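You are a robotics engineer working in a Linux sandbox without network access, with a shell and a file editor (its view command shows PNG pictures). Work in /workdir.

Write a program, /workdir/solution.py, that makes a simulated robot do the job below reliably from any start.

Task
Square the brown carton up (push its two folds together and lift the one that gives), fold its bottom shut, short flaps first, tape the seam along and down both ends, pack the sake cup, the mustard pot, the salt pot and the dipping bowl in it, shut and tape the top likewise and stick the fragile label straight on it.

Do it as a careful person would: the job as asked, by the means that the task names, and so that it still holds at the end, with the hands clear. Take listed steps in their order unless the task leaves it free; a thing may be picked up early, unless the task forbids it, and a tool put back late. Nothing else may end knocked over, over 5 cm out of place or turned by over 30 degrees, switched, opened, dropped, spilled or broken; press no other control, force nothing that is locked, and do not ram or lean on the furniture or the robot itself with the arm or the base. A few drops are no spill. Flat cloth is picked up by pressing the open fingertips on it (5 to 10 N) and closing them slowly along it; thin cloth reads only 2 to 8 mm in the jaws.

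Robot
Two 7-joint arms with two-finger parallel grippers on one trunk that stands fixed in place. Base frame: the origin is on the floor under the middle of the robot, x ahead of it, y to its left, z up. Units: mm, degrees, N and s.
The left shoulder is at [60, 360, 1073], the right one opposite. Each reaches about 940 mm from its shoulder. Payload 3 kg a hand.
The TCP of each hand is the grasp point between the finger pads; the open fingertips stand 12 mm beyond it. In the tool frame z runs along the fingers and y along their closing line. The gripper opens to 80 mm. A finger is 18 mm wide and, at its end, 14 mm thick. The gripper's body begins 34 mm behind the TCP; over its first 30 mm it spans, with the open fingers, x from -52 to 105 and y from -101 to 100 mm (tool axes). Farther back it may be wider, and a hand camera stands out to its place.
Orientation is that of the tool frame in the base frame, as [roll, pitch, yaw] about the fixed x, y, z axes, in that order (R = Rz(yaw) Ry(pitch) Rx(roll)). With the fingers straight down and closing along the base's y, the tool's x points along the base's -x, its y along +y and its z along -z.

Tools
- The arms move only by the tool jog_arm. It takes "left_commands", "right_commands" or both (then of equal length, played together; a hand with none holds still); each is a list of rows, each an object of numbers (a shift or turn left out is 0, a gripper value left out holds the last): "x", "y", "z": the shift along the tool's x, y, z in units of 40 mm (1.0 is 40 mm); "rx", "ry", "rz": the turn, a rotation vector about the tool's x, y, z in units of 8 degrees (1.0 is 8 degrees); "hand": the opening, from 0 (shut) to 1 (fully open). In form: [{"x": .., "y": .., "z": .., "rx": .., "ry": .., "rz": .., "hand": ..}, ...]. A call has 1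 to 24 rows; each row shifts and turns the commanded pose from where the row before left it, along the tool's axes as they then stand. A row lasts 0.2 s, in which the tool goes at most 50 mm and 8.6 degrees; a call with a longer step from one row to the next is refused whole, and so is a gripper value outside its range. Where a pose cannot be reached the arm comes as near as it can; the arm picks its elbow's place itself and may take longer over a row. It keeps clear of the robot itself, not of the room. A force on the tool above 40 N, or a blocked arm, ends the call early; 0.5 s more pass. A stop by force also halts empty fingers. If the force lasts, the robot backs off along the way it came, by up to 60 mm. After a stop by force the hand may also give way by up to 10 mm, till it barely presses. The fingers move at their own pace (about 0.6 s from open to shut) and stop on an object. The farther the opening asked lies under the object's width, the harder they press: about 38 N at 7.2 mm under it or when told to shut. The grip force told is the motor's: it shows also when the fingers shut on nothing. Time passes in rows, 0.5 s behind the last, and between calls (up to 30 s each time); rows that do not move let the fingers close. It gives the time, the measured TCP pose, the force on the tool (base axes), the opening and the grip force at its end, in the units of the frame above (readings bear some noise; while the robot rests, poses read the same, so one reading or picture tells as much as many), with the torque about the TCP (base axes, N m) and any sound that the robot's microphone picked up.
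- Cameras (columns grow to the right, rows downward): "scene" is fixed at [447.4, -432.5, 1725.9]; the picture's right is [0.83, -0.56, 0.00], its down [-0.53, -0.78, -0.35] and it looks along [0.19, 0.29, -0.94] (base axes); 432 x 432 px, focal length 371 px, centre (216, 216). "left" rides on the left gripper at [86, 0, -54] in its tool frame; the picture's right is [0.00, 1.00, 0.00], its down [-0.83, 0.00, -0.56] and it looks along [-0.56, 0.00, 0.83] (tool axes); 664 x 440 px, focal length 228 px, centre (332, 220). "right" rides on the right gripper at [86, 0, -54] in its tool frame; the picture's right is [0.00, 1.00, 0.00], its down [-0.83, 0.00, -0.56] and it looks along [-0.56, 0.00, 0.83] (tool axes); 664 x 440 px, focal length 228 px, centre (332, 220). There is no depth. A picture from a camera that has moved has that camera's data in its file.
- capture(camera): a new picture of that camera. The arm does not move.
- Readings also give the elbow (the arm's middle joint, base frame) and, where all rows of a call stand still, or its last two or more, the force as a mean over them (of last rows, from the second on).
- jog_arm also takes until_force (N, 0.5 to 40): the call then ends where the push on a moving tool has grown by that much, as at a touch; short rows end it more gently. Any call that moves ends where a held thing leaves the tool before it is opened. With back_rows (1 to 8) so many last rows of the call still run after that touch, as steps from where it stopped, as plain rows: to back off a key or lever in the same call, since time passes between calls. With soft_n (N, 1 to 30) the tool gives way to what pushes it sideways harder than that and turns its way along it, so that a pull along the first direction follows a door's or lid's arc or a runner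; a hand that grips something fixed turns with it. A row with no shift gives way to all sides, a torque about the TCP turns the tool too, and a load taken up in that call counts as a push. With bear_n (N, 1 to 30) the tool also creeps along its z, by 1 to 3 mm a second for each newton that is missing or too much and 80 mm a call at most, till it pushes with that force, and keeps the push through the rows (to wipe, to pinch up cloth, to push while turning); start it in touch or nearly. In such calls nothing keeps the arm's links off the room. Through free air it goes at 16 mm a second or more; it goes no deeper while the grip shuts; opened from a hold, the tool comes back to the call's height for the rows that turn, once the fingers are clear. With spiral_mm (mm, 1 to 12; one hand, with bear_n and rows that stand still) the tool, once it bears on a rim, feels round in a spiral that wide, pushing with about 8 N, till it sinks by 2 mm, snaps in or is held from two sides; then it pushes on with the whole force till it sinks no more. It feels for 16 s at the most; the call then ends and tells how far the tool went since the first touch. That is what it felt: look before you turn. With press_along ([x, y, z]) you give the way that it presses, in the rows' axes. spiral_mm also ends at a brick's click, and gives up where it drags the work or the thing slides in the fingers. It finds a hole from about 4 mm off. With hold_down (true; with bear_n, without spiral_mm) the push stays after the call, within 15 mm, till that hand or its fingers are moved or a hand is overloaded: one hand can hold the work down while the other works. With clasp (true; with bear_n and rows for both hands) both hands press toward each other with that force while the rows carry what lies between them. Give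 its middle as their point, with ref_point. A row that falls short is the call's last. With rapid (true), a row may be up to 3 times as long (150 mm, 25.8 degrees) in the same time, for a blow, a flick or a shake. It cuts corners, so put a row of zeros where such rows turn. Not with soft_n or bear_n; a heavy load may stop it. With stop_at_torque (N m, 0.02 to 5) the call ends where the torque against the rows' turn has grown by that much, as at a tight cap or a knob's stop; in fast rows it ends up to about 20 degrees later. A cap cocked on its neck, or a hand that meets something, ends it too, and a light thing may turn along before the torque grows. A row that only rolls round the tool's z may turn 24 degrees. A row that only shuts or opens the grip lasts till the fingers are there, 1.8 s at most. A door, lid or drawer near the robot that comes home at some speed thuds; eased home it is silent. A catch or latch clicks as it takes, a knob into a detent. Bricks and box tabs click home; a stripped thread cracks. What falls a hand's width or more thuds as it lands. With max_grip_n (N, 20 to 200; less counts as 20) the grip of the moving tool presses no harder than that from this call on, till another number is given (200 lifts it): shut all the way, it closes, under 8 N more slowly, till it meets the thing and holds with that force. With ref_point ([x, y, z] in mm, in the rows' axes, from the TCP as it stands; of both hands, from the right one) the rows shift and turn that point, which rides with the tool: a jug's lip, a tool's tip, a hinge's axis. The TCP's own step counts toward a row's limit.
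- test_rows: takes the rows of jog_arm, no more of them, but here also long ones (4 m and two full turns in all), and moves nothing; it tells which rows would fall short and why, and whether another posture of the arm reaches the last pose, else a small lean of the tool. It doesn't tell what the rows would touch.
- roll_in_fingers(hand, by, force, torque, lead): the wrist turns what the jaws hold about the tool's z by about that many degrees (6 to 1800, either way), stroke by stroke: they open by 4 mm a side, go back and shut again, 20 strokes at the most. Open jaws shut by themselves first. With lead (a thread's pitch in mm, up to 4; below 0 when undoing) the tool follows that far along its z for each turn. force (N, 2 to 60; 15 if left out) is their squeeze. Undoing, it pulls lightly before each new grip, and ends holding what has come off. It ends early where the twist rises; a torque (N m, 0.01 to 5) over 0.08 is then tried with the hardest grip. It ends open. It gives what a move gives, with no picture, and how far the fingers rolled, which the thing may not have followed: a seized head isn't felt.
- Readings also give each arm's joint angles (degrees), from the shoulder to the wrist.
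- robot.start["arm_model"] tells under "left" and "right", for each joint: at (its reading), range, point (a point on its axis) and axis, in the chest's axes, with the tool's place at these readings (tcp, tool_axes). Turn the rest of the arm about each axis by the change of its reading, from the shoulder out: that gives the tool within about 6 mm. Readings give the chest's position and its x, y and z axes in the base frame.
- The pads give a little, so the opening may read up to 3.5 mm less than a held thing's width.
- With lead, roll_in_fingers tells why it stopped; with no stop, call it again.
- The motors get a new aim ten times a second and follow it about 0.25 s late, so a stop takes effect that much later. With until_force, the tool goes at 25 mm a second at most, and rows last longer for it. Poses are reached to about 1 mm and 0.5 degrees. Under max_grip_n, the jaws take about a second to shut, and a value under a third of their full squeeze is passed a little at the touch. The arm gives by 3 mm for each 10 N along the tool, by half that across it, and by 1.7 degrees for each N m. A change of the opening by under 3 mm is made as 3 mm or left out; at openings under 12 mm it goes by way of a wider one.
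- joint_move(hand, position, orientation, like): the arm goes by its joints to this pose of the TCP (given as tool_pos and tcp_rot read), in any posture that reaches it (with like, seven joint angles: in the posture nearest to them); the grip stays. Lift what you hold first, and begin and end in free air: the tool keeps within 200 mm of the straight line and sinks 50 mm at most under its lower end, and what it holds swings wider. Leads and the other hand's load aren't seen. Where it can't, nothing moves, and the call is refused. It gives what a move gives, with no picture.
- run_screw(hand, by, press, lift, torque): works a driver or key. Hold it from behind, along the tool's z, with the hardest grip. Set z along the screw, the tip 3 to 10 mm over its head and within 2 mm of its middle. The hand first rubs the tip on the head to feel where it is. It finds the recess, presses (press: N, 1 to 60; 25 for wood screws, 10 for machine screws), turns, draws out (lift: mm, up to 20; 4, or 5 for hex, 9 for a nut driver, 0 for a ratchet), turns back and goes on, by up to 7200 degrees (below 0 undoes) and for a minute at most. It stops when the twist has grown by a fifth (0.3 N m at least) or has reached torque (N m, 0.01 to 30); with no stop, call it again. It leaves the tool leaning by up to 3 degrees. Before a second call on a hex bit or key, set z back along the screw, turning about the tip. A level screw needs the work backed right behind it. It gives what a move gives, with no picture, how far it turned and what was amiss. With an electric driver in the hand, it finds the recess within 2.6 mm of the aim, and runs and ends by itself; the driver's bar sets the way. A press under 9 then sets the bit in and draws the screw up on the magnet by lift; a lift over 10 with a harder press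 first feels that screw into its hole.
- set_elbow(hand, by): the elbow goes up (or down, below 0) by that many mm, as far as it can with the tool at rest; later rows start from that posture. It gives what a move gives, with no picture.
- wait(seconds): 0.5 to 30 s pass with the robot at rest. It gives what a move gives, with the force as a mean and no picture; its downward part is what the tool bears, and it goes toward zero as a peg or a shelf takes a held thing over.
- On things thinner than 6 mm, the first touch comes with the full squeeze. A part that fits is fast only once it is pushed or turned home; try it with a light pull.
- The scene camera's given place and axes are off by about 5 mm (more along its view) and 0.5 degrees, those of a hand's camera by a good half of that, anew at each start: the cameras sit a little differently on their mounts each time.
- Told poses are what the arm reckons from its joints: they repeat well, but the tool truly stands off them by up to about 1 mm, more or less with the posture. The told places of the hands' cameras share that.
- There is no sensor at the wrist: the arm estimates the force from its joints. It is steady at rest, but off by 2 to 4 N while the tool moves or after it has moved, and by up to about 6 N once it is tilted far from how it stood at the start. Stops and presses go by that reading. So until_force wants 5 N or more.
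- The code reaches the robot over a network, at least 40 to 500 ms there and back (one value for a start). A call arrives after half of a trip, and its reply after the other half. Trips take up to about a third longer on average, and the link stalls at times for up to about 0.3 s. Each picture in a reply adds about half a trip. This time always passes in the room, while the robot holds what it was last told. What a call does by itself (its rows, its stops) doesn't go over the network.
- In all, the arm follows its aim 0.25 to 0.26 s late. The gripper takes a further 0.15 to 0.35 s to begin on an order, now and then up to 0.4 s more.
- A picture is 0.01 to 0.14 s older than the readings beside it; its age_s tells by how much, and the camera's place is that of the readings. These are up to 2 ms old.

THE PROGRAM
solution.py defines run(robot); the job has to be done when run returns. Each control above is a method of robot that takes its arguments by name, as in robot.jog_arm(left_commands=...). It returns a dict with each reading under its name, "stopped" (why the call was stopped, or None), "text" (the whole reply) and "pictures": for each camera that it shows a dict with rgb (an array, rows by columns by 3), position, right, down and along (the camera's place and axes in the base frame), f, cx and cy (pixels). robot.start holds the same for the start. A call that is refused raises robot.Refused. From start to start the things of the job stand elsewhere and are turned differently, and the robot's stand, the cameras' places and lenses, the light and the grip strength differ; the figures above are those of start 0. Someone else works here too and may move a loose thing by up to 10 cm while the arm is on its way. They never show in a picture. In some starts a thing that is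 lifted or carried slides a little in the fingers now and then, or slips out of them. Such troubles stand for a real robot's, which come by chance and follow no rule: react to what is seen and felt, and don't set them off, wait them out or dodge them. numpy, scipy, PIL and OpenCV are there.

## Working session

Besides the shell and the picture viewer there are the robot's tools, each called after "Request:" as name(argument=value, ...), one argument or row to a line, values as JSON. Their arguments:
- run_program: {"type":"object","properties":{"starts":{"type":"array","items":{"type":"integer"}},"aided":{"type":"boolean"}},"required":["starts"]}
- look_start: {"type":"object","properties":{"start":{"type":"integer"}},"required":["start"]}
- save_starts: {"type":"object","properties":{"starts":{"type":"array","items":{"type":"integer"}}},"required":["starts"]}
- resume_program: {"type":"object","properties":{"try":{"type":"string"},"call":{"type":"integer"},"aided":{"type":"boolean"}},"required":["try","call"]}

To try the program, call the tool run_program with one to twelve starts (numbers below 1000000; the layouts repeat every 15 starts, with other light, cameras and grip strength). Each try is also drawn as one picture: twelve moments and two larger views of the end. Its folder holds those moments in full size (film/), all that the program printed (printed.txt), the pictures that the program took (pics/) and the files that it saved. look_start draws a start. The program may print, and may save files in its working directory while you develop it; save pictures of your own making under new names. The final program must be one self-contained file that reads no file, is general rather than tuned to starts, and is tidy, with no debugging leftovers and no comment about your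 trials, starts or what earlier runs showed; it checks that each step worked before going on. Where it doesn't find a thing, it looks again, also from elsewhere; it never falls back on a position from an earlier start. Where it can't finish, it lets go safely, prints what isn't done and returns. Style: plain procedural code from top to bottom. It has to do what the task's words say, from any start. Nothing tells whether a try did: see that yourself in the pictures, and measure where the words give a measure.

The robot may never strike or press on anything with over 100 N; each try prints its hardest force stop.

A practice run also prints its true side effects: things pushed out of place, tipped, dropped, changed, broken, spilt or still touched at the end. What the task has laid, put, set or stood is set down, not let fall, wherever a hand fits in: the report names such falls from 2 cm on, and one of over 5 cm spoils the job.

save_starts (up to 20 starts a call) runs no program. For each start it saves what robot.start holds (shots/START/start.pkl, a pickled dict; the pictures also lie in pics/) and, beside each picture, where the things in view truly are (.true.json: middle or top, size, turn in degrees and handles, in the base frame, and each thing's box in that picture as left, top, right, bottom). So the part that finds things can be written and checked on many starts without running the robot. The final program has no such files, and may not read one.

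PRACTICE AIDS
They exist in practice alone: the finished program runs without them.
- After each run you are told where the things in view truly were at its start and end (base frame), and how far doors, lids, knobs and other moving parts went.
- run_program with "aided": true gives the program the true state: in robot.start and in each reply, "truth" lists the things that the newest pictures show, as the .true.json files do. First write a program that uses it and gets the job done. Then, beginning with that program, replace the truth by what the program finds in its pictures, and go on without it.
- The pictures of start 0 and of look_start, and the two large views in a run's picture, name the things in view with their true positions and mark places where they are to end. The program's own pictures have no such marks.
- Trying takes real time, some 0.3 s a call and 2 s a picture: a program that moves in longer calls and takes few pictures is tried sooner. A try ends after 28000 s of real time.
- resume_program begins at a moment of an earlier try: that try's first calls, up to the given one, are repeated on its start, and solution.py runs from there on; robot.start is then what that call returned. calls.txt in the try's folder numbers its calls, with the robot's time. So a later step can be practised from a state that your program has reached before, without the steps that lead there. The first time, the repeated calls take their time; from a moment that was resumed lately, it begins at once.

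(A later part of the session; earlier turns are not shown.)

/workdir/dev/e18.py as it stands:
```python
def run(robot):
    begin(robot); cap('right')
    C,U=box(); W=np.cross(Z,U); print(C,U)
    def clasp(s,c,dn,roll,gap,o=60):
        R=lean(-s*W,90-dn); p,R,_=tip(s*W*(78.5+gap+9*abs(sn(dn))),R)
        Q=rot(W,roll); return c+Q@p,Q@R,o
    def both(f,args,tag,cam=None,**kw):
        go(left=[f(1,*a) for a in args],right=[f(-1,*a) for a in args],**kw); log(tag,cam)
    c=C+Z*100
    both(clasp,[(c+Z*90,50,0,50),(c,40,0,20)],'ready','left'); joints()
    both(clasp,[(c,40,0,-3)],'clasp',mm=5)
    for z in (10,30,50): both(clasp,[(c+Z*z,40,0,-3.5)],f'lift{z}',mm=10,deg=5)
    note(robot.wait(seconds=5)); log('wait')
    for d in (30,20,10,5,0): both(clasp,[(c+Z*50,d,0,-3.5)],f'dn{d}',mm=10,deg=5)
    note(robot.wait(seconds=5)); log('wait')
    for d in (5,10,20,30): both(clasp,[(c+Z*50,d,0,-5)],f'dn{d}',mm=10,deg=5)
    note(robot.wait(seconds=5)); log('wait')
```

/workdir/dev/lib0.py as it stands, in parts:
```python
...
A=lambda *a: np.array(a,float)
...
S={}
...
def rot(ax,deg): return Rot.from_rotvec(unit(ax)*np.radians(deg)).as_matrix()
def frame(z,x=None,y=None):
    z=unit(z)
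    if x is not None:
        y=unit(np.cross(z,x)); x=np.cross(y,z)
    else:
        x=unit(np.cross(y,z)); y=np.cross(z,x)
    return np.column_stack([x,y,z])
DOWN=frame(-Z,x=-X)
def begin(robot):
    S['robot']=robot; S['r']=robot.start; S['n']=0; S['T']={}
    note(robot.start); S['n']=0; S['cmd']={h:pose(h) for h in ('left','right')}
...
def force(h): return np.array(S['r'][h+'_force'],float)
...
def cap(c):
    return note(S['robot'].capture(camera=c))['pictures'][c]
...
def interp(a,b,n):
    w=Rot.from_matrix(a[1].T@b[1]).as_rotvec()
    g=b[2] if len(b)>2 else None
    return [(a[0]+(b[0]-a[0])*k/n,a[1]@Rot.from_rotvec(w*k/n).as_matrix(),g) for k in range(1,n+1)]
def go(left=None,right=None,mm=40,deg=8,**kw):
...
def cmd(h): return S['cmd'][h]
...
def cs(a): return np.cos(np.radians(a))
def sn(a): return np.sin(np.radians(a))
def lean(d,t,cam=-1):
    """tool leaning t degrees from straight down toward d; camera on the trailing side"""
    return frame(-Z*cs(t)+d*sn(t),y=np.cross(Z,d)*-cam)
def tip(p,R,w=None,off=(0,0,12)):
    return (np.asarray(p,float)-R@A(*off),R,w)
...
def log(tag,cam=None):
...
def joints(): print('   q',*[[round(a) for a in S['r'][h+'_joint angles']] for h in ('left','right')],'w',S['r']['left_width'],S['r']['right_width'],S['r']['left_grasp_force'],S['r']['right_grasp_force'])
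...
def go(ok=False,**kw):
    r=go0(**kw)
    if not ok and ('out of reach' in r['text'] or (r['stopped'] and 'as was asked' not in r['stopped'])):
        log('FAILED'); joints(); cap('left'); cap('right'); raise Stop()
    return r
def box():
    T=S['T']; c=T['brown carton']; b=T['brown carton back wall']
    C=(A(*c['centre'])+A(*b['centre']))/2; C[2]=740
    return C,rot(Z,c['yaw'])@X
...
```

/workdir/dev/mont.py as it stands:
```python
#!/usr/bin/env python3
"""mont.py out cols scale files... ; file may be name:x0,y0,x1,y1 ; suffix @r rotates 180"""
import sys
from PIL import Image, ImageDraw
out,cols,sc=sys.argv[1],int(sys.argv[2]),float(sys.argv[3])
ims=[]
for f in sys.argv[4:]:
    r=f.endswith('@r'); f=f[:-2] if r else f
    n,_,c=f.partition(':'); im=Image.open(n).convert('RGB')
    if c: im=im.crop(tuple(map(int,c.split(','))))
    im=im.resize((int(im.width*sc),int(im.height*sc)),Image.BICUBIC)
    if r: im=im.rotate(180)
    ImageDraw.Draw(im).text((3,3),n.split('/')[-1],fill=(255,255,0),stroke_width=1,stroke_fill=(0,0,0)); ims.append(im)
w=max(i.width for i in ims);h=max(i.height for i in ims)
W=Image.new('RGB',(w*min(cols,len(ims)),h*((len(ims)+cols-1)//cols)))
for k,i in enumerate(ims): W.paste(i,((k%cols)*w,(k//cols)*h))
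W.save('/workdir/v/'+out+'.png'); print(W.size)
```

Request:
resume_program(
  try="030_start13",
  call=143,
  aided=true,
)

```text
start 13: the program ran to its end; ended at 416 s after 19 calls; force stops 0; side effects: pk carton is still touched; pk carton back is still touched; picture: runs/032_start13/film.png
truly, at the start (base frame, mm): brown carton middle [731.0, -73.0, 742.0], turned -93.0 degrees; sake cup middle [625.0, 235.0, 760.0], turned 134.0 degrees; brown carton inside top [686.0, -71.0, 818.0], turned -93.0 degrees; mustard pot middle [718.0, 243.0, 761.0], turned -49.0 degrees; salt pot middle [894.0, 91.0, 759.0], turned -24.0 degrees; dipping bowl middle [649.0, 121.0, 757.0], turned 172.0 degrees; fragile label middle [862.0, 282.0, 815.0], turned -81.0 degrees; brown carton back bottom flap middle [634.0, -218.0, 751.0], turned to 0.0 degrees (shut 90.0, open 0.0); brown carton front bottom flap middle [642.0, -68.0, 742.0], turned to 0.0 degrees (shut 90.0, open 0.0); brown carton left bottom flap middle [648.0, -39.0, 748.0], turned to 0.0 degrees (shut 90.0, open 0.0); brown carton back wall middle [723.0, -223.0, 751.0], turned to 178.0 degrees (shut 90.0, open 0.0); brown carton left wall middle [733.0, -43.0, 748.0], turned to 2.0 degrees (shut 90.0, open 0.0); brown carton back top flap middle [811.0, -228.0, 751.0], turned to 0.0 degrees (shut 90.0, open 0.0); label feeder middle [887.0, 286.0, 777.0], turned -81.0 degrees; brown carton left top flap middle [817.0, -48.0, 748.0], turned to 0.0 degrees (shut 90.0, open 0.0); brown carton front top flap middle [820.0, -78.0, 742.0], turned to 0.0 degrees (shut 90.0, open 0.0)
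truly, at the end (base frame, mm): brown carton middle [663.0, -168.0, 866.0], turned -20.0 degrees; brown carton inside top [689.0, -95.0, 911.0], turned -20.0 degrees; dipping bowl middle [649.0, 121.0, 757.0], turned 172.0 degrees; fragile label middle [862.0, 282.0, 815.0], turned -81.0 degrees; brown carton back wall middle [722.0, -25.0, 866.0], turned to 92.6 degrees (shut 90.0, open 0.0); brown carton back bottom flap middle [709.0, -61.0, 917.0], turned to 90.2 degrees (shut 90.0, open 0.0); brown carton front bottom flap middle [676.0, -132.0, 917.0], turned to 90.1 degrees (shut 90.0, open 0.0); brown carton right bottom flap middle [757.0, -119.0, 913.0], turned to 89.9 degrees (shut 90.0, open 0.0); brown carton left bottom flap middle [627.0, -75.0, 913.0], turned to 89.9 degrees (shut 90.0, open 0.0); brown carton front top flap middle [663.0, -167.0, 778.0], turned to 0.4 degrees (shut 90.0, open 0.0); brown carton back top flap middle [721.0, -26.0, 778.0], turned to 1.3 degrees (shut 90.0, open 0.0); brown carton right wall middle [793.0, -133.0, 866.0], turned to 87.4 degrees (shut 90.0, open 0.0); brown carton left wall middle [592.0, -60.0, 866.0], turned to 87.4 degrees (shut 90.0, open 0.0); brown carton right top flap middle [793.0, -133.0, 782.0], turned to 0.0 degrees (shut 90.0, open 0.0); brown carton left top flap middle [592.0, -60.0, 782.0], turned to -0.0 degrees (shut 90.0, open 0.0); label feeder middle [887.0, 286.0, 777.0], turned -81.0 degrees
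truly, parts that move: brown carton back bottom flap turns from 90 (shut) to 0 (open) degrees: 0 at the start, 0 to 90.3 on the way, 90.2 at the end; brown carton front bottom flap turns from 90 (shut) to 0 (open) degrees: 0 at the start, 0 to 90.2 on the way, 90.1 at the end; brown carton left bottom flap turns from 90 (shut) to 0 (open) degrees: 0 at the start, 0 to 90 on the way, 89.9 at the end; brown carton back wall turns from 90 (shut) to 0 (open) degrees: 178 at the start, 92.6 to 178 on the way, 92.6 at the end; brown carton left wall turns from 90 (shut) to 0 (open) degrees: 2 at the start, 2 to 87.4 on the way, 87.4 at the end; brown carton back top flap turns from 90 (shut) to 0 (open) degrees: 0 at the start, 0 to 2 on the way, 1.3 at the end; brown carton left top flap turns from 90 (shut) to 0 (open) degrees: 0 at the start, 0 to 0 on the way, -0 at the end; brown carton front top flap turns from 90 (shut) to 0 (open) degrees: 0 at the start, 0 to 0.4 on the way, 0.4 at the end
[692.5 -97.5 740. ] [ 0.93969262 -0.34202014  0.        ]
3 ready: L[-2,-1,-4] R[-2,-2,-3] C[664,-169,866]/-20/90 bb=90 bt=2 fb=90 lb=90 lw=87 rb=90
   q [10, 59, 11, 67, 45, 66, -117] [-9, 30, 18, 119, 80, 36, -135] w 59.8 59.8 0.1 0.0
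4 clasp: L[3,6,-4] R[-6,-9,-2] C[663,-168,866]/-20/90 bb=90 bt=2 fb=90 lb=90 lw=87 rb=90
5 lift10: L[2,7,-5] R[-6,-10,-3] C[663,-168,866]/-20/90 bb=90 bt=2 fb=90 lb=90 lw=87 rb=90
6 lift30: L[3,9,-5] R[-6,-10,-3] C[663,-168,866]/-20/90 bb=90 bt=2 fb=90 lb=90 lw=87 rb=90
7 lift50: L[2,7,-4] R[-5,-10,-3] C[663,-168,866]/-20/90 bb=90 fb=90 lb=90 lw=87 rb=90
8 wait: L[2,7,-4] R[-5,-11,-3] C[663,-168,866]/-20/90 bb=90 fb=90 lb=90 lw=87 rb=90
9 dn30: L[3,6,-3] R[-6,-10,-3] C[663,-167,866]/-20/90 bb=90 fb=90 lb=90 lw=87 rb=90
10 dn20: L[2,6,-2] R[-6,-11,-4] C[663,-168,866]/-20/90 bb=90 fb=90 lb=90 lw=87 rb=90
11 dn10: L[3,6,-3] R[-7,-9,-4] C[662,-168,868]/-20/90 bb=90 fb=90 lb=90 lw=87 rb=90
12 dn5: L[2,6,-3] R[-8,-10,-4] C[663,-168,867]/-20/90 bb=90 fb=90 lb=90 lw=87 rb=90
13 dn0: L[0,5,-4] R[-7,-10,-5] C[663,-168,868]/-20/90 bb=90 fb=90 lb=90 lw=87 rb=90
14 wait: L[0,5,-3] R[-8,-10,-4] C[663,-168,867]/-20/90 bb=90 fb=90 lb=90 lw=87 rb=90
15 dn5: L[5,7,-4] R[-9,-12,-5] C[663,-168,867]/-20/90 bb=90 fb=90 lb=90 lw=87 rb=90
16 dn10: L[2,8,-3] R[-8,-12,-6] C[663,-168,867]/-20/90 bb=90 fb=90 lb=90 lw=87 rb=90
17 dn20: L[4,8,-4] R[-7,-13,-4] C[663,-167,866]/-20/90 bb=90 fb=90 lb=90 lw=87 rb=90
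18 dn30: L[4,8,-4] R[-6,-12,-4] C[663,-168,866]/-20/90 bb=90 fb=90 lb=90 lw=87 rb=90
19 wait: L[4,9,-4] R[-6,-12,-4] C[663,-168,866]/-20/90 bb=90 fb=90 lb=90 lw=87 rb=90
```

```bash
cd /workdir/dev; python3 - <<'E'
s=open('e17.py').read()
a=s.index("    c=C+Z*100")
s=s[:a]+'''    c=C+Z*160
    both(clasp,[(c+Z*40,50,0,50),(c,40,0,20)],'ready','left')
    def F(): return np.round(np.r_[force('left')@W,force('left')[2],force('right')@W,force('right')[2]],1)
    for o in (60,0):
      for g in (-3.5,-8):
        for d in (40,30,22,16,10):
            go(left=clasp(1,c,d,0,6,o),right=clasp(-1,c,d,0,6,o),mm=5); f0=F()
            go(left=[clasp(1,c-Z*z,d,0,g,o) for z in (0,4)],right=[clasp(-1,c-Z*z,d,0,g,o) for z in (0,4)],mm=3); print(o,g,d,np.round(F()-f0,1))
'''
open('e18.py','w').write(s)
E
./mk lib0.py e18.py
```

```text
built
```

Request:
resume_program(
  try="030_start13",
  call=143,
  aided=true,
)

```text
start 13: the program ran to its end; ended at 453 s after 43 calls; force stops 0; side effects: pk carton is still touched; pk carton back is still touched; picture: runs/033_start13/film.png
truly, at the start (base frame, mm): brown carton middle [731.0, -73.0, 742.0], turned -93.0 degrees; sake cup middle [625.0, 235.0, 760.0], turned 134.0 degrees; brown carton inside top [686.0, -71.0, 818.0], turned -93.0 degrees; mustard pot middle [718.0, 243.0, 761.0], turned -49.0 degrees; salt pot middle [894.0, 91.0, 759.0], turned -24.0 degrees; dipping bowl middle [649.0, 121.0, 757.0], turned 172.0 degrees; fragile label middle [862.0, 282.0, 815.0], turned -81.0 degrees; brown carton back bottom flap middle [634.0, -218.0, 751.0], turned to 0.0 degrees (shut 90.0, open 0.0); brown carton front bottom flap middle [642.0, -68.0, 742.0], turned to 0.0 degrees (shut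 90.0, open 0.0); brown carton left bottom flap middle [648.0, -39.0, 748.0], turned to 0.0 degrees (shut 90.0, open 0.0); brown carton back wall middle [723.0, -223.0, 751.0], turned to 178.0 degrees (shut 90.0, open 0.0); brown carton left wall middle [733.0, -43.0, 748.0], turned to 2.0 degrees (shut 90.0, open 0.0); brown carton back top flap middle [811.0, -228.0, 751.0], turned to 0.0 degrees (shut 90.0, open 0.0); label feeder middle [887.0, 286.0, 777.0], turned -81.0 degrees; brown carton left top flap middle [817.0, -48.0, 748.0], turned to 0.0 degrees (shut 90.0, open 0.0); brown carton front top flap middle [820.0, -78.0, 742.0], turned to 0.0 degrees (shut 90.0, open 0.0)
truly, at the end (base frame, mm): brown carton middle [676.0, -172.0, 866.0], turned -20.0 degrees; sake cup middle [625.0, 235.0, 760.0], turned 134.0 degrees; brown carton inside top [702.0, -100.0, 911.0], turned -20.0 degrees; mustard pot middle [718.0, 243.0, 761.0], turned -49.0 degrees; salt pot middle [894.0, 91.0, 759.0], turned -24.0 degrees; dipping bowl middle [649.0, 121.0, 757.0], turned 172.0 degrees; fragile label middle [862.0, 282.0, 815.0], turned -81.0 degrees; brown carton back wall middle [734.0, -30.0, 866.0], turned to 92.6 degrees (shut 90.0, open 0.0); brown carton front bottom flap middle [689.0, -136.0, 917.0], turned to 90.1 degrees (shut 90.0, open 0.0); brown carton back bottom flap middle [721.0, -66.0, 917.0], turned to 90.2 degrees (shut 90.0, open 0.0); brown carton left bottom flap middle [640.0, -79.0, 913.0], turned to 89.9 degrees (shut 90.0, open 0.0); brown carton right bottom flap middle [770.0, -123.0, 913.0], turned to 89.9 degrees (shut 90.0, open 0.0); brown carton front top flap middle [676.0, -172.0, 778.0], turned to -0.1 degrees (shut 90.0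, open 0.0); brown carton back top flap middle [734.0, -30.0, 778.0], turned to 0.8 degrees (shut 90.0, open 0.0); brown carton left wall middle [605.0, -64.0, 866.0], turned to 87.4 degrees (shut 90.0, open 0.0); brown carton right wall middle [806.0, -137.0, 866.0], turned to 87.4 degrees (shut 90.0, open 0.0)
truly, parts that move: brown carton back bottom flap turns from 90 (shut) to 0 (open) degrees: 0 at the start, 0 to 90.3 on the way, 90.2 at the end; brown carton front bottom flap turns from 90 (shut) to 0 (open) degrees: 0 at the start, 0 to 90.2 on the way, 90.1 at the end; brown carton left bottom flap turns from 90 (shut) to 0 (open) degrees: 0 at the start, 0 to 90 on the way, 89.9 at the end; brown carton back wall turns from 90 (shut) to 0 (open) degrees: 178 at the start, 92.6 to 178 on the way, 92.6 at the end; brown carton left wall turns from 90 (shut) to 0 (open) degrees: 2 at the start, 2 to 87.4 on the way, 87.4 at the end; brown carton back top flap turns from 90 (shut) to 0 (open) degrees: 0 at the start, 0 to 2 on the way, 0.8 at the end; brown carton left top flap turns from 90 (shut) to 0 (open) degrees: 0 at the start, 0 to 0 on the way, -0 at the end; brown carton front top flap turns from 90 (shut) to 0 (open) degrees: 0 at the start, -0.1 to 0 on the way, -0.1 at the end
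[692.5 -97.5 740. ] [ 0.93969262 -0.34202014  0.        ]
3 ready: L[-1,-1,-4] R[-2,-2,-4] C[664,-169,866]/-20/90 bb=90 bt=2 fb=90 lb=90 lw=87 rb=90
60 -3.5 40 [ 7.   0.  -6.5  0.2]
60 -3.5 30 [ 7.4  1.6 -8.   0.7]
60 -3.5 22 [ 6.6 -0.3 -7.2  0.5]
60 -3.5 16 [ 7.5  5.1 -7.6  6. ]
60 -3.5 10 [ 8.1  5.  -7.2  5.5]
60 -8 40 [ 15.    1.2 -14.    0.5]
60 -8 30 [ 14.4   0.8 -14.2   1.7]
60 -8 22 [ 13.9  -1.1 -14.2   0.2]
60 -8 16 [ 14.6   4.6 -15.8  11.3]
60 -8 10 [ 14.6   8.8 -15.2  10.8]
0 -3.5 40 [ 7.5  1.1 -7.5  1. ]
0 -3.5 30 [ 7.9  0.9 -8.1  1.4]
0 -3.5 22 [ 6.  -0.4 -6.7 -0.1]
0 -3.5 16 [ 8.   3.4 -7.9  6. ]
0 -3.5 10 [ 8.3  7.  -8.9  6.7]
0 -8 40 [ 14.4   1.4 -13.8   0.2]
0 -8 30 [ 13.1   0.3 -13.8   0.7]
0 -8 22 [ 14.6  -0.5 -14.2  -0.2]
0 -8 16 [ 14.4   7.1 -15.1   8.7]
0 -8 10 [ 15.1   6.5 -15.3  10.1]
```

```bash
cd /workdir/dev; tail -2 ../runs/031*/calls.txt; cat > e19.py <<'E'
def pots(C,U):
    W=np.cross(Z,U)
    for n in ('dipping bowl','salt pot','sake cup','mustard pot'):
        t=S['T'].get(n)
        if t: d=A(*t['centre'])-C; print('      ',n[:4],np.round([d@U,d@W]),t['foot_top_z'],t['tilt'],end=';')
    print()
def run(robot):
    begin(robot); cap('right')
    C,U=box(); U=-U; W=np.cross(Z,U); H=101
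    L=lambda a,b,c: C+U*a+W*b+Z*(H+c)
    q,Q=cmd('left'); R1=frame(-Z,x=-W); g=L(106.75,0,47)
    go(left=(q+W*150+Z*60,Q),right=tip(g+Z*60,R1,40))
    go(right=tip(g,R1),mm=12); go(right=tip(g,R1,0)); log('pinch')
    C1=A(680,-100,740)
    go(right=[tip(C+(C1-C)*k+rot(Z,-70*k)@(g-C)+Z,rot(Z,-70*k)@R1) for k in np.linspace(0,1,8)],mm=15,deg=5)
    p,R=cmd('right'); go(right=[(p,R,40)]*3+[(p+Z*60,R,40)],mm=15); log('rel','right')
    C,U=box(); U=-U; W=np.cross(Z,U); print(C,U)
    def both(f,args,tag,cam=None,**kw):
        go(left=[f(-1,*a) for a in args],right=[f(1,*a) for a in args],**kw); log(tag,cam)
    def sp(s,a,up=0):
        r=np.interp(a,(0,90),(54,50)); n=9*abs(cs(a-15))
        return tip(L(s*(105+r*sn(a)-n*cs(a)),0,r*cs(a)+n*sn(a)+up),lean(-s*U,15),60)
    both(sp,[(-12,50)],'over'); joints()
    both(sp,[(-12,0)]+[(a,) for a in (0,15,30,45,60)],'60',mm=8)
    both(sp,[(30,),(10,),(10,60)],'off','right',mm=10)
    go(right=(A(640,-420,1000),DOWN))
    RT=lambda t: lean(W,t,cam=1)
    go(left=[(A(660,60,1020),frame(-Z,x=X+Y))]); joints()
    for n,h,u,w,t,ps,sweep in (('dipping bowl',35,30,40,30,16,1),('salt pot',39,-30,4,20,16,1),('sake cup',41,-22,40,30,11,0),('mustard pot',43,22,2,20,11,0)):
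        P=A(*{'dipping bowl':(649,121),'salt pot':(894,91),'sake cup':(625,235),'mustard pot':(718,243)}[n],740+h-4); R=RT(t)
        if n=='salt pot':
            R2=RT(40); go(left=[(A(740,91,980),R2,80),(P+Z*50,R2)]); cap('left'); go(left=(P,R2),mm=15); go(left=(P,R2,0),max_grip_n=20); joints()
            P[0]=760; P[1]=120; go(left=[(cmd('left')[0]+Z*4,R2),(P+Z*4,R2),(P,R2)],mm=15); go(left=[(P,R2,80)]*4+[(P+Z*60,R2)],mm=15)
        go(left=[(P+Z*(60 if n=='salt pot' else 200),R,80),(P+Z*60,R)]); cap('left'); go(left=(P,R),mm=15); go(left=(P,R,0),max_grip_n=20); joints()
        def at(u,w,ps,z):
            Q=rot(W,-np.sign(u)*ps); return C+U*u+W*w+Z*(7+27*sn(ps))+Q@Z*z,Q@R
        p,Q=at(u,w,ps,h-4)
        go(left=[(P+Z*220,R),(p+Z*200-W*25,Q)],mm=30); log('above','left'); pots(C,U)
        for z in (120,60,30,10,0): go(left=(p+Z*z-W*z/8,Q),mm=10); log(f'z{z}')
        pots(C,U); joints()
        o=S['r']['left_width']+12; go(left=(p,Q,o)); go(left=(p+Z*30,Q),mm=10); log('rel','left'); pots(C,U)
        if sweep:
            s=np.sign(u)
            def sw(ps,z,o):
                Q=rot(W,-s*ps); return C+W*w+Z*(z+60)-Q@Z*60,Q@R,o
            go(left=[sw(-12,75,0)]*3); go(left=sw(-12,46,0),mm=8); log('in'); go(left=sw(8,46,0),deg=4); log('roll')
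            go(left=[sw(8,46,o) for o in range(6,49,6)]); log('open'); go(left=sw(0,80,40),mm=10); log('up','left'); pots(C,U)
        p,Q=cmd('left'); go(left=(p+Z*170-W*20,Q),mm=20); log('out','left'); pots(C,U)
E
./mk lib0.py e19.py
```

```text
166 423.7 s jog_arm
167 423.9 s capture
built
```

Request:
resume_program(
  try="031_start13",
  call=166,
  aided=true,
)

```text
start 13: the program ran to its end; ended at 473 s after 24 calls; force stops 1, the hardest at 45 N; side effects: pk carton right top is still touched; pk dip is still touched; pk carton front top is still touched; picture: runs/034_start13/film.png
truly, at the start (base frame, mm): brown carton middle [731.0, -73.0, 742.0], turned -93.0 degrees; sake cup middle [625.0, 235.0, 760.0], turned 134.0 degrees; brown carton inside top [686.0, -71.0, 818.0], turned -93.0 degrees; mustard pot middle [718.0, 243.0, 761.0], turned -49.0 degrees; salt pot middle [894.0, 91.0, 759.0], turned -24.0 degrees; dipping bowl middle [649.0, 121.0, 757.0], turned 172.0 degrees; fragile label middle [862.0, 282.0, 815.0], turned -81.0 degrees; brown carton back bottom flap middle [634.0, -218.0, 751.0], turned to 0.0 degrees (shut 90.0, open 0.0); brown carton front bottom flap middle [642.0, -68.0, 742.0], turned to 0.0 degrees (shut 90.0, open 0.0); brown carton left bottom flap middle [648.0, -39.0, 748.0], turned to 0.0 degrees (shut 90.0, open 0.0); brown carton back wall middle [723.0, -223.0, 751.0], turned to 178.0 degrees (shut 90.0, open 0.0); brown carton left wall middle [733.0, -43.0, 748.0], turned to 2.0 degrees (shut 90.0, open 0.0); brown carton back top flap middle [811.0, -228.0, 751.0], turned to 0.0 degrees (shut 90.0, open 0.0); label feeder middle [887.0, 286.0, 777.0], turned -81.0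 degrees; brown carton left top flap middle [817.0, -48.0, 748.0], turned to 0.0 degrees (shut 90.0, open 0.0); brown carton front top flap middle [820.0, -78.0, 742.0], turned to 0.0 degrees (shut 90.0, open 0.0)
truly, at the end (base frame, mm): brown carton middle [708.0, -223.0, 842.0], turned 106.0 degrees; sake cup middle [625.0, 235.0, 760.0], turned 134.0 degrees; brown carton inside top [790.0, -223.0, 808.0], turned 106.0 degrees; mustard pot middle [718.0, 243.0, 761.0], turned -49.0 degrees; salt pot middle [894.0, 91.0, 759.0], turned -24.0 degrees; dipping bowl middle [722.0, -128.0, 836.0], turned 172.0 degrees; fragile label middle [862.0, 282.0, 815.0], turned -81.0 degrees; brown carton right top flap middle [733.0, -53.0, 830.0], turned to -38.4 degrees (shut 90.0, open 0.0); brown carton right wall middle [756.0, -113.0, 781.0], turned to 87.5 degrees (shut 90.0, open 0.0); brown carton front top flap middle [663.0, -193.0, 900.0], turned to -54.8 degrees (shut 90.0, open 0.0); brown carton right bottom flap middle [776.0, -167.0, 765.0], turned to 89.9 degrees (shut 90.0, open 0.0); brown carton front bottom flap middle [755.0, -238.0, 802.0], turned to 90.1 degrees (shut 90.0, open 0.0); brown carton back wall middle [852.0, -170.0, 844.0], turned to 92.5 degrees (shut 90.0, open 0.0); brown carton back bottom flap middle [827.0, -209.0, 802.0], turned to 90.2 degrees (shut 90.0, open 0.0); brown carton back top flap middle [860.0, -120.0, 910.0], turned to -41.7 degrees (shut 90.0, open 0.0); brown carton left bottom flap middle [804.0, -276.0, 844.0], turned to 89.9 degrees (shut 90.0, open 0.0)
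truly, parts that move: brown carton back bottom flap turns from 90 (shut) to 0 (open) degrees: 0 at the start, 0 to 90.3 on the way, 90.2 at the end; brown carton front bottom flap turns from 90 (shut) to 0 (open) degrees: 0 at the start, 0 to 90.2 on the way, 90.1 at the end; brown carton left bottom flap turns from 90 (shut) to 0 (open) degrees: 0 at the start, 0 to 90 on the way, 89.9 at the end; brown carton back wall turns from 90 (shut) to 0 (open) degrees: 178 at the start, 92.5 to 178 on the way, 92.5 at the end; brown carton left wall turns from 90 (shut) to 0 (open) degrees: 2 at the start, 2 to 87.5 on the way, 87.5 at the end; brown carton back top flap turns from 90 (shut) to 0 (open) degrees: 0 at the start, -85.5 to 2 on the way, -41.7 at the end; brown carton left top flap turns from 90 (shut) to 0 (open) degrees: 0 at the start, -57.9 to 0.1 on the way, -26.4 at the end; brown carton front top flap turns from 90 (shut) to 0 (open) degrees: 0 at the start, -85.8 to 2.8 on the way, -54.8 at the end
4 pinch: L[0,-2,1] R[-1,0,0] C[651,-167,792]/158/90 bb=90 bt=-42 fb=90 ft=-42 lb=90 lw=88 rb=90
7 rel: L[-1,-2,0] R[0,-1,-1] C[607,-99,792]/88/90 bb=90 bt=-42 fb=90 ft=-42 lb=90 lw=88 rb=90
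[684.  -99.5 740. ] [-0.0348995  -0.99939083 -0.        ]
8 over: L[0,-1,-1] R[-1,-1,-1] C[607,-99,792]/88/90 bb=90 bt=-42 fb=90 ft=-42 lb=90 lw=88 rb=90
   q [20, 35, 10, 88, 10, 51, -70] [-15, 25, 30, 108, 3, 46, -78] w 59.8 60.2 0.1 0.0
9 60: L[0,-3,2] R[0,1,2] C[608,-97,792]/86/90 bb=90 bt=-42 fb=90 ft=-42 lb=90 lt=-58 lw=88 rb=90 rt=-56
11 off: L[0,-2,-1] R[-1,-2,0] C[608,-97,792]/86/90 bb=90 bt=-42 fb=90 ft=-42 lb=90 lt=-27 lw=88 rb=90 rt=-26
   q [17, 24, 12, 93, -5, 63, -105] [-16, 11, 10, 116, -2, 54, -4] w 59.8 60.2 0.0 0.1
   q [41, 45, -27, 112, -69, -7, -86] [-16, 11, 10, 116, -2, 54, -4] w 54.1 60.2 16.9 0.1
19 above: L[-2,-3,0] R[-1,-1,0] C[667,-209,792]/94/90 bb=90 bt=-42 fb=90 ft=-42 lt=-27 lw=88 rb=90 rt=-25
       dipp [26. 15.] [946.0, 996.0] 16;       salt [-198.  203.] [740.0, 779.0] 0;       sake [-332.  -71.] [740.0, 781.0] 0;       must [-343.   22.] [740.0, 783.0] 0;
20 z120: L[-1,-4,-1] R[-1,-1,0] C[667,-209,792]/94/90 bb=90 bt=-42 fb=90 ft=-42 lb=90 lt=-27 rb=90 rt=-28
21 z60: L[-2,-2,10] R[-1,-1,0] C[708,-224,841]/106/88 bb=90 bt=-42 fb=90 ft=-52 lb=90 lw=88 rb=90 rt=-35
22 FAILED: L[-2,0,7] R[-1,-1,1] C[708,-223,842]/106/88 bb=90 bt=-42 fb=90 ft=-55 lb=90 lw=88 rb=90 rt=-38 stopped in row 4 (left hand): the force on the tool passed its limit at 45 N (the readings are from 
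   q [28, 55, 8, 80, -35, 12, -115] [-16, 11, 10, 116, -2, 54, -4] w 54.1 60.2 16.9 0.1
stopped
```

```bash
cd /workdir/dev; python3 - <<'E'
s=open('e19.py').read()
s=s.replace("C1=A(680,-100,740)","C1=A(676,-150,740)").replace("-70*k","-67*k")
s=s.replace("""    RT=lambda t""","""    C,U=box(); U=-U; W=np.cross(Z,U)
    RT=lambda t""")
s=s.replace("go(left=(A(660,60,1020)","go(left=(A(660,60,1020)")
s=s.replace("P[0]=760; P[1]=120","P[0]=760; P[1]=125")
open('e19.py','w').write(s)
E
./mk lib0.py e19.py
```

```text
built
```

Request:
resume_program(
  try="031_start13",
  call=166,
  aided=true,
)

```text
start 13: the program ran to its end; ended at 602 s after 95 calls; force stops 0; side effects: none; picture: runs/035_start13/film.png
truly, at the start (base frame, mm): brown carton middle [731.0, -73.0, 742.0], turned -93.0 degrees; sake cup middle [625.0, 235.0, 760.0], turned 134.0 degrees; brown carton inside top [686.0, -71.0, 818.0], turned -93.0 degrees; mustard pot middle [718.0, 243.0, 761.0], turned -49.0 degrees; salt pot middle [894.0, 91.0, 759.0], turned -24.0 degrees; dipping bowl middle [649.0, 121.0, 757.0], turned 172.0 degrees; fragile label middle [862.0, 282.0, 815.0], turned -81.0 degrees; brown carton back bottom flap middle [634.0, -218.0, 751.0], turned to 0.0 degrees (shut 90.0, open 0.0); brown carton front bottom flap middle [642.0, -68.0, 742.0], turned to 0.0 degrees (shut 90.0, open 0.0); brown carton left bottom flap middle [648.0, -39.0, 748.0], turned to 0.0 degrees (shut 90.0, open 0.0); brown carton back wall middle [723.0, -223.0, 751.0], turned to 178.0 degrees (shut 90.0, open 0.0); brown carton left wall middle [733.0, -43.0, 748.0], turned to 2.0 degrees (shut 90.0, open 0.0); brown carton back top flap middle [811.0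, -228.0, 751.0], turned to 0.0 degrees (shut 90.0, open 0.0); label feeder middle [887.0, 286.0, 777.0], turned -81.0 degrees; brown carton left top flap middle [817.0, -48.0, 748.0], turned to 0.0 degrees (shut 90.0, open 0.0); brown carton front top flap middle [820.0, -78.0, 742.0], turned to 0.0 degrees (shut 90.0, open 0.0)
truly, at the end (base frame, mm): brown carton middle [612.0, -132.0, 792.0], turned 75.0 degrees; sake cup middle [710.0, -132.0, 766.0], turned 134.0 degrees; mustard pot middle [666.0, -158.0, 799.0], turned -47.0 degrees; salt pot middle [933.0, 57.0, 764.0], turned -33.0 degrees; dipping bowl middle [665.0, -163.0, 763.0], turned 130.0 degrees; fragile label middle [862.0, 282.0, 815.0], turned -81.0 degrees; brown carton front top flap middle [587.0, -125.0, 871.0], turned to -42.3 degrees (shut 90.0, open 0.0); brown carton left top flap middle [655.0, -269.0, 873.0], turned to -26.7 degrees (shut 90.0, open 0.0); brown carton back top flap middle [786.0, -173.0, 872.0], turned to -41.2 degrees (shut 90.0, open 0.0); brown carton right top flap middle [719.0, -29.0, 873.0], turned to -26.4 degrees (shut 90.0, open 0.0); brown carton left wall middle [658.0, -252.0, 792.0], turned to 87.4 degrees (shut 90.0, open 0.0); brown carton back wall middle [762.0, -166.0, 792.0], turned to 92.6 degrees (shut 90.0, open 0.0); brown carton right wall middle [715.0, -46.0, 792.0], turned to 87.4 degrees (shut 90.0, open 0.0); brown carton front bottom flap middle [649.0, -142.0, 742.0], turned to 90.0 degrees (shut 90.0, open 0.0); brown carton left bottom flap middle [667.0, -215.0, 745.0], turned to 89.7 degrees (shut 90.0, open 0.0); brown carton back bottom flap middle [725.0, -156.0, 742.0], turned to 90.1 degrees (shut 90.0, open 0.0)
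truly, parts that move: brown carton back bottom flap turns from 90 (shut) to 0 (open) degrees: 0 at the start, 0 to 90.2 on the way, 90.1 at the end; brown carton front bottom flap turns from 90 (shut) to 0 (open) degrees: 0 at the start, 0 to 90.1 on the way, 90 at the end; brown carton left bottom flap turns from 90 (shut) to 0 (open) degrees: 0 at the start, 0 to 89.9 on the way, 89.7 at the end; brown carton back wall turns from 90 (shut) to 0 (open) degrees: 178 at the start, 92.5 to 178 on the way, 92.6 at the end; brown carton left wall turns from 90 (shut) to 0 (open) degrees: 2 at the start, 2 to 87.5 on the way, 87.4 at the end; brown carton back top flap turns from 90 (shut) to 0 (open) degrees: 0 at the start, -42.2 to 0 on the way, -41.2 at the end; brown carton left top flap turns from 90 (shut) to 0 (open) degrees: 0 at the start, -57.8 to 0.1 on the way, -26.7 at the end; brown carton front top flap turns from 90 (shut) to 0 (open) degrees: 0 at the start, -66.4 to 0 on the way, -42.3 at the end
134,792]/75/90 bb=90 bt=-41 fb=90 lb=90 lw=87 rb=90 rt=-26
       dipp [17. -4.] [740.0, 785.0] 8;       salt [-210.  250.] [728.0, 800.0] 43;       sake [-17.  38.] [746.0, 800.0] 11;       must [-392.   32.] [740.0, 783.0] 0;
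   q [33, 70, 13, 55, -54, 48, -113] [-16, 10, 10, 116, -2, 53, -5] w 49.0 60.2 16.7 0.1
77 rel: L[-1,-2,2] R[-1,-1,0] C[620,-134,792]/75/90 bb=90 bt=-41 fb=90 lb=90 lw=87 rb=90 rt=-26
       dipp [17. -4.] [740.0, 786.0] 8;       salt [-210.  250.] [728.0, 800.0] 43;       sake [-18.  38.] [740.0, 792.0] 10;       must [-392.   32.] [740.0, 783.0] 0;
79 out: L[-1,-2,2] R[-1,-1,0] C[620,-134,792]/75/90 bb=90 bt=-41 ft=-42 lt=-27 lw=87 rb=90 rt=-26
       dipp [17. -4.] [740.0, 786.0] 8;       salt [-210.  250.] [728.0, 800.0] 43;       sake [-18.  38.] [740.0, 792.0] 10;       must [-392.   32.] [740.0, 783.0] 0;
   q [-2, 43, 9, 109, -42, 11, -138] [-16, 10, 10, 116, -2, 53, -5] w 53.0 60.2 16.8 0.0
85 above: L[-1,-2,-2] R[0,-2,0] C[620,-134,792]/75/90 bt=-41 fb=90 ft=-42 lb=90 lt=-27 lw=87 rt=-26
       dipp [17. -4.] [740.0, 786.0] 8;       salt [-210.  250.] [728.0, 800.0] 43;       sake [-18.  38.] [740.0, 792.0] 10;       must [ 18. -24.] [945.0, 1002.0] 11;
86 z120: L[-2,-2,0] R[0,-2,0] C[620,-134,792]/75/90 bt=-41 fb=90 ft=-42 lb=90 lt=-27 lw=87 rt=-26
87 z60: L[-3,-2,-1] R[0,-1,1] C[620,-134,792]/75/90 bb=90 bt=-41 fb=90 ft=-42 lb=90 lt=-27 lw=87 rb=90
88 z30: L[0,-4,3] R[0,-1,1] C[615,-132,792]/75/90 bb=90 bt=-41 fb=90 ft=-42 lb=90 lt=-27 lw=87 rb=90
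89 z10: L[-1,-1,17] R[0,-2,1] C[614,-132,792]/75/90 bb=90 bt=-41 fb=90 ft=-42 lb=90 lt=-27 lw=87 rb=90
90 z0: L[1,-2,24] R[0,-2,1] C[614,-132,792]/75/90 bb=90 bt=-41 fb=90 ft=-42 lb=90 lw=87 rb=90
       dipp [ 16. -10.] [741.0, 787.0] 13;       salt [-210.  250.] [728.0, 800.0] 43;       sake [-18.  33.] [740.0, 792.0] 9;       must [18.  4.] [772.0, 830.0] 13;
   q [25, 63, 21, 70, -41, 30, -116] [-16, 10, 10, 116, -2, 53, -5] w 53.0 60.2 21.4 0.1
93 rel: L[-2,-3,-2] R[0,-2,1] C[612,-132,792]/75/90 bb=90 bt=-41 fb=90 ft=-42 lb=90 lt=-27 lw=87 rb=90
       dipp [ 16. -14.] [741.0, 785.0] 7;       salt [-210.  250.] [728.0, 800.0] 43;       sake [-17.  31.] [741.0, 792.0] 9;       must [ 13. -10.] [774.0, 828.0] 9;
95 out: L[0,-2,-2] R[0,-2,1] C[612,-132,792]/75/90 bt=-41 fb=90 ft=-42 lb=90 lt=-27 lw=87 rt=-26
       dipp [ 15. -14.] [740.0, 785.0] 8;       salt [-210.  250.] [728.0, 800.0] 43;       sake [-17.  31.] [741.0, 792.0] 9;       must [ 10. -13.] [768.0, 831.0] 20;
```

```bash
cd /workdir/dev; ./last 260 | head -75 | sed -e 's/ [bflr]b=90//g; s/ lw=8.//; s/\.0//g; s/  */ /g; s/; sake.*//; s/R\[[^]]*\]//'; d=$(ls -d ../runs/035*); ls $d/pics/*left.png | head -30 | tr '\n' ' '; python3 mont.py a 3 .8 $(ls $d/pics/*left.png | head -9)
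```

```text
runs/035_start13
4 pinch: L[0,-2,1]  C[651,-167,792]/158/90 bt=-42 ft=-42
7 rel: L[0,-2,0]  C[603,-153,792]/91/90 bt=-42 ft=-42
[ 680. -149. 740.] [ 01745241 -0.9998477 -0. ]
8 over: L[-1,-1,-1]  C[603,-153,792]/91/90 bt=-42 ft=-42
 q [24, 38, 10, 83, 8, 51, -63] [-17, 24, 27, 109, 6, 48, -87] w 59.8 60.2 0.1 0.1
9 60: L[-1,-3,2]  C[602,-150,792]/89/90 bt=-42 ft=-42 lt=-58 rt=-57
11 off: L[0,-2,-2]  C[602,-150,792]/89/90 bt=-42 ft=-42 lt=-27 rt=-27
 q [17, 24, 12, 93, -5, 63, -106] [-16, 10, 10, 116, -2, 53, -5] w 59.8 60.2 0 0
 q [39, 44, -25, 112, -71, -6, -84] [-16, 10, 10, 116, -2, 53, -5] w 54.1 60.2 16.7 0
19 above: L[-2,-3,-1]  C[602,-150,792]/89/90 bt=-42 ft=-42 lt=-27 rt=-27
 dipp [25. 13.] [946, 995] 16; salt [-243. 211.] [740, 779] 0
20 z120: L[-1,-3,0]  C[602,-150,792]/89/90 bt=-42 ft=-42 lt=-27 rt=-27
21 z60: L[-2,-3,-2]  C[602,-150,792]/89/90 bt=-42 ft=-42 lt=-27
22 z30: L[-1,-3,-2]  C[619,-151,792]/87/90 bt=-42 lt=-27
23 z10: L[-2,-3,-1]  C[638,-151,791]/86/78 bt=-42 ft=-64
24 z0: L[1,-3,7]  C[640,-151,791]/86/80 bt=-42 ft=-66
 dipp [26. 40.] [753, 802] 16; salt [-243. 211.] [740, 779] 0
 q [33, 68, 8, 63, -35, 19, -113] [-16, 10, 10, 116, -2, 53, -5] w 54.1 60.2 16.4 0
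27 rel: L[-1,-2,-2]  C[636,-149,792]/86/90 bt=-42 ft=-48 lt=-27
 dipp [25. 27.] [741, 786] 10; salt [-243. 211.] [740, 779] 0
29 in: L[-1,-3,2]  C[629,-149,792]/86/90 bt=-42 rt=-26
30 roll: L[3,-5,1]  C[633,-135,792]/70/90 bt=-42 ft=-59 the left forearm leant on something, up to 8 N
31 open: L[3,-3,2]  C[633,-135,792]/70/90 bt=-42 ft=-59 the left forearm leant on something, up to 10 N
33 up: L[-2,-4,-1]  C[631,-134,792]/70/90 bt=-42 rt=-26
 dipp [27. 11.] [741, 785] 10; salt [-243. 211.] [740, 779] 0
35 out: L[-1,-4,-2]  C[631,-134,792]/70/90 bt=-42 ft=-42 lt=-27 rt=-26
 dipp [27. 11.] [741, 785] 10; salt [-243. 211.] [740, 779] 0
 q [15, 80, 4, 45, -40, 20, -133] [-16, 10, 10, 116, -2, 53, -5] w 0 60.2 32.8 0.1
 q [8, 52, 11, 91, -37, 21, -135] [-16, 10, 10, 116, -2, 53, -5] w 0 60.2 33.2 0
47 above: L[-2,-2,1]  C[631,-134,792]/70/90 bt=-42 ft=-42 lt=-27 rt=-26
 dipp [27. 11.] [741, 785] 10; salt [-210. 250.] [728, 800] 43
48 z120: L[-1,-2,1]  C[631,-134,792]/70/90 bt=-42 ft=-42 lt=-27 rt=-26
49 z60: L[-2,-3,1]  C[631,-134,792]/70/90 ft=-42 rt=-26
50 z30: L[-3,-3,4]  C[623,-131,792]/70/82 ft=-43 rt=-26
51 z10: L[0,-2,4]  C[619,-130,791]/70/78 ft=-42 rt=-26
52 z0: L[1,-2,7]  C[616,-128,792]/70/82 ft=-42 rt=-26
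 dipp [23. -1.] [747, 798] 13; salt [-210. 250.] [728, 800] 43
 q [35, 68, 14, 56, -44, 60, -120] [-16, 10, 10, 116, -2, 53, -5] w 0 60.2 33.3 0.1
55 rel: L[0,-2,1]  C[605,-125,792]/72/90 bt=-41 ft=-42 rt=-26
 dipp [ 19. -13.] [741, 786] 12; salt [-210. 250.] [728, 800] 43
57 in: L[0,-1,7]  C[605,-125,792]/72/90 bt=-41 ft=-42
58 roll: L[0,-2,0]  C[602,-128,792]/73/90 bt=-41 ft=-42
59 open: L[0,-2,1]  C[600,-131,792]/73/90 bt=-41 ft=-42
61 up: L[-1,-2,0]  C[600,-131,792]/73/90 bt=-41 ft=-42
 dipp [ 17. -23.] [740, 785] 8; salt [-210. 250.] [728, 800] 43
63 out: L[-1,-2,0]  C[600,-131,792]/73/90 bt=-41 ft=-42 lt=-27 rt=-26
 dipp [ 17. -23.] [740, 785] 8; salt [-210. 250.] [728, 800] 43
 q [4, 36, 2, 115, -120, 3, -57] [-16, 10, 10, 116, -2, 53, -5] w 49 60.2 16.9 0
69 above: L[-2,-2,1]  C[600,-131,792]/73/90 bt=-41 ft=-42 lt=-27 rt=-26
 dipp [ 17. -23.] [740, 785] 8; salt [-210. 250.] [728, 800] 43
70 z120: L[-1,-4,1]  C[600,-131,792]/73/90 bt=-41 ft=-42 lt=-27 rt=-26
71 z60: L[-1,-4,0]  C[600,-131,792]/73/90 bt=-41 ft=-42 rt=-26
72 z30: L[-1,-3,0]  C[600,-131,792]/73/90 bt=-41 rt=-26
73 z10: L[-1,-3,0]  C[609,-133,792]/73/90 bt=-41 rt=-26
74 z0: L[-1,-4,1]  C[618,-134,792]/75/90 bt=-41 rt=-26
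 dipp [17. -4.] [740, 785] 8; salt [-210. 250.] [728, 800] 43
 q [33, 70, 13, 55, -54, 48, -113] [-16, 10, 10, 116, -2, 53, -5] w 49 60.2 16.7 0.1
77 rel: L[-1,-2,2]  C[620,-134,792]/75/90 bt=-41 rt=-26
 dipp [17. -4.] [740, 786] 8; salt [-210. 250.] [728, 800] 43
79 out: L[-1,-2,2]  C[620,-134,792]/75/90 bt=-41 ft=-42 lt=-27 rt=-26
 dipp [17. -4.] [740, 786] 8; salt [-210. 250.] [728, 800] 43
 q [-2, 43, 9, 109, -42, 11, -138] [-16, 10, 10, 116, -2, 53, -5] w 53 60.2 16.8 0
85 above: L[-1,-2,-2]  C[620,-134,792]/75/90 bt=-41 ft=-42 lt=-27 rt=-26
 dipp [17. -4.] [740, 786] 8; salt [-210. 250.] [728, 800] 43
86 z120: L[-2,-2,0]  C[620,-134,792]/75/90 bt=-41 ft=-42 lt=-27 rt=-26
87 z60: L[-3,-2,-1]  C[620,-134,792]/75/90 bt=-41 ft=-42 lt=-27
88 z30: L[0,-4,3]  C[615,-132,792]/75/90 bt=-41 ft=-42 lt=-27
89 z10: L[-1,-1,17]  C[614,-132,792]/75/90 bt=-41 ft=-42 lt=-27
90 z0: L[1,-2,24]  C[614,-132,792]/75/90 bt=-41 ft=-42
 dipp [ 16. -10.] [741, 787] 13; salt [-210. 250.] [728, 800] 43
 q [25, 63, 21, 70, -41, 30, -116] [-16, 10, 10, 116, -2, 53, -5] w 53 60.2 21.4 0.1
93 rel: L[-2,-3,-2]  C[612,-132,792]/75/90 bt=-41 ft=-42 lt=-27
 dipp [ 16. -14.] [741, 785] 7; salt [-210. 250.] [728, 800] 43
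95 out: L[0,-2,-2]  C[612,-132,792]/75/90 bt=-41 ft=-42 lt=-27 rt=-26
../runs/035_start13/pics/227_left.png ../runs/035_start13/pics/231_left.png ../runs/035_start13/pics/240_left.png ../runs/035_start13/pics/246_left.png ../runs/035_start13/pics/248_left.png ../runs/035_start13/pics/250_left.png ../runs/035_start13/pics/257_left.png ../runs/035_start13/pics/261_left.png ../runs/035_start13/pics/270_left.png ../runs/035_start13/pics/276_left.png ../runs/035_start13/pics/278_left.png ../runs/035_start13/pics/280_left.png ../runs/035_start13/pics/285_left.png ../runs/035_start13/pics/293_left.png ../runs/035_start13/pics/295_left.png ../runs/035_start13/pics/297_left.png ../runs/035_start13/pics/302_left.png ../runs/035_start13/pics/310_left.png ../runs/035_start13/pics/312_left.png (1593, 1056)
```

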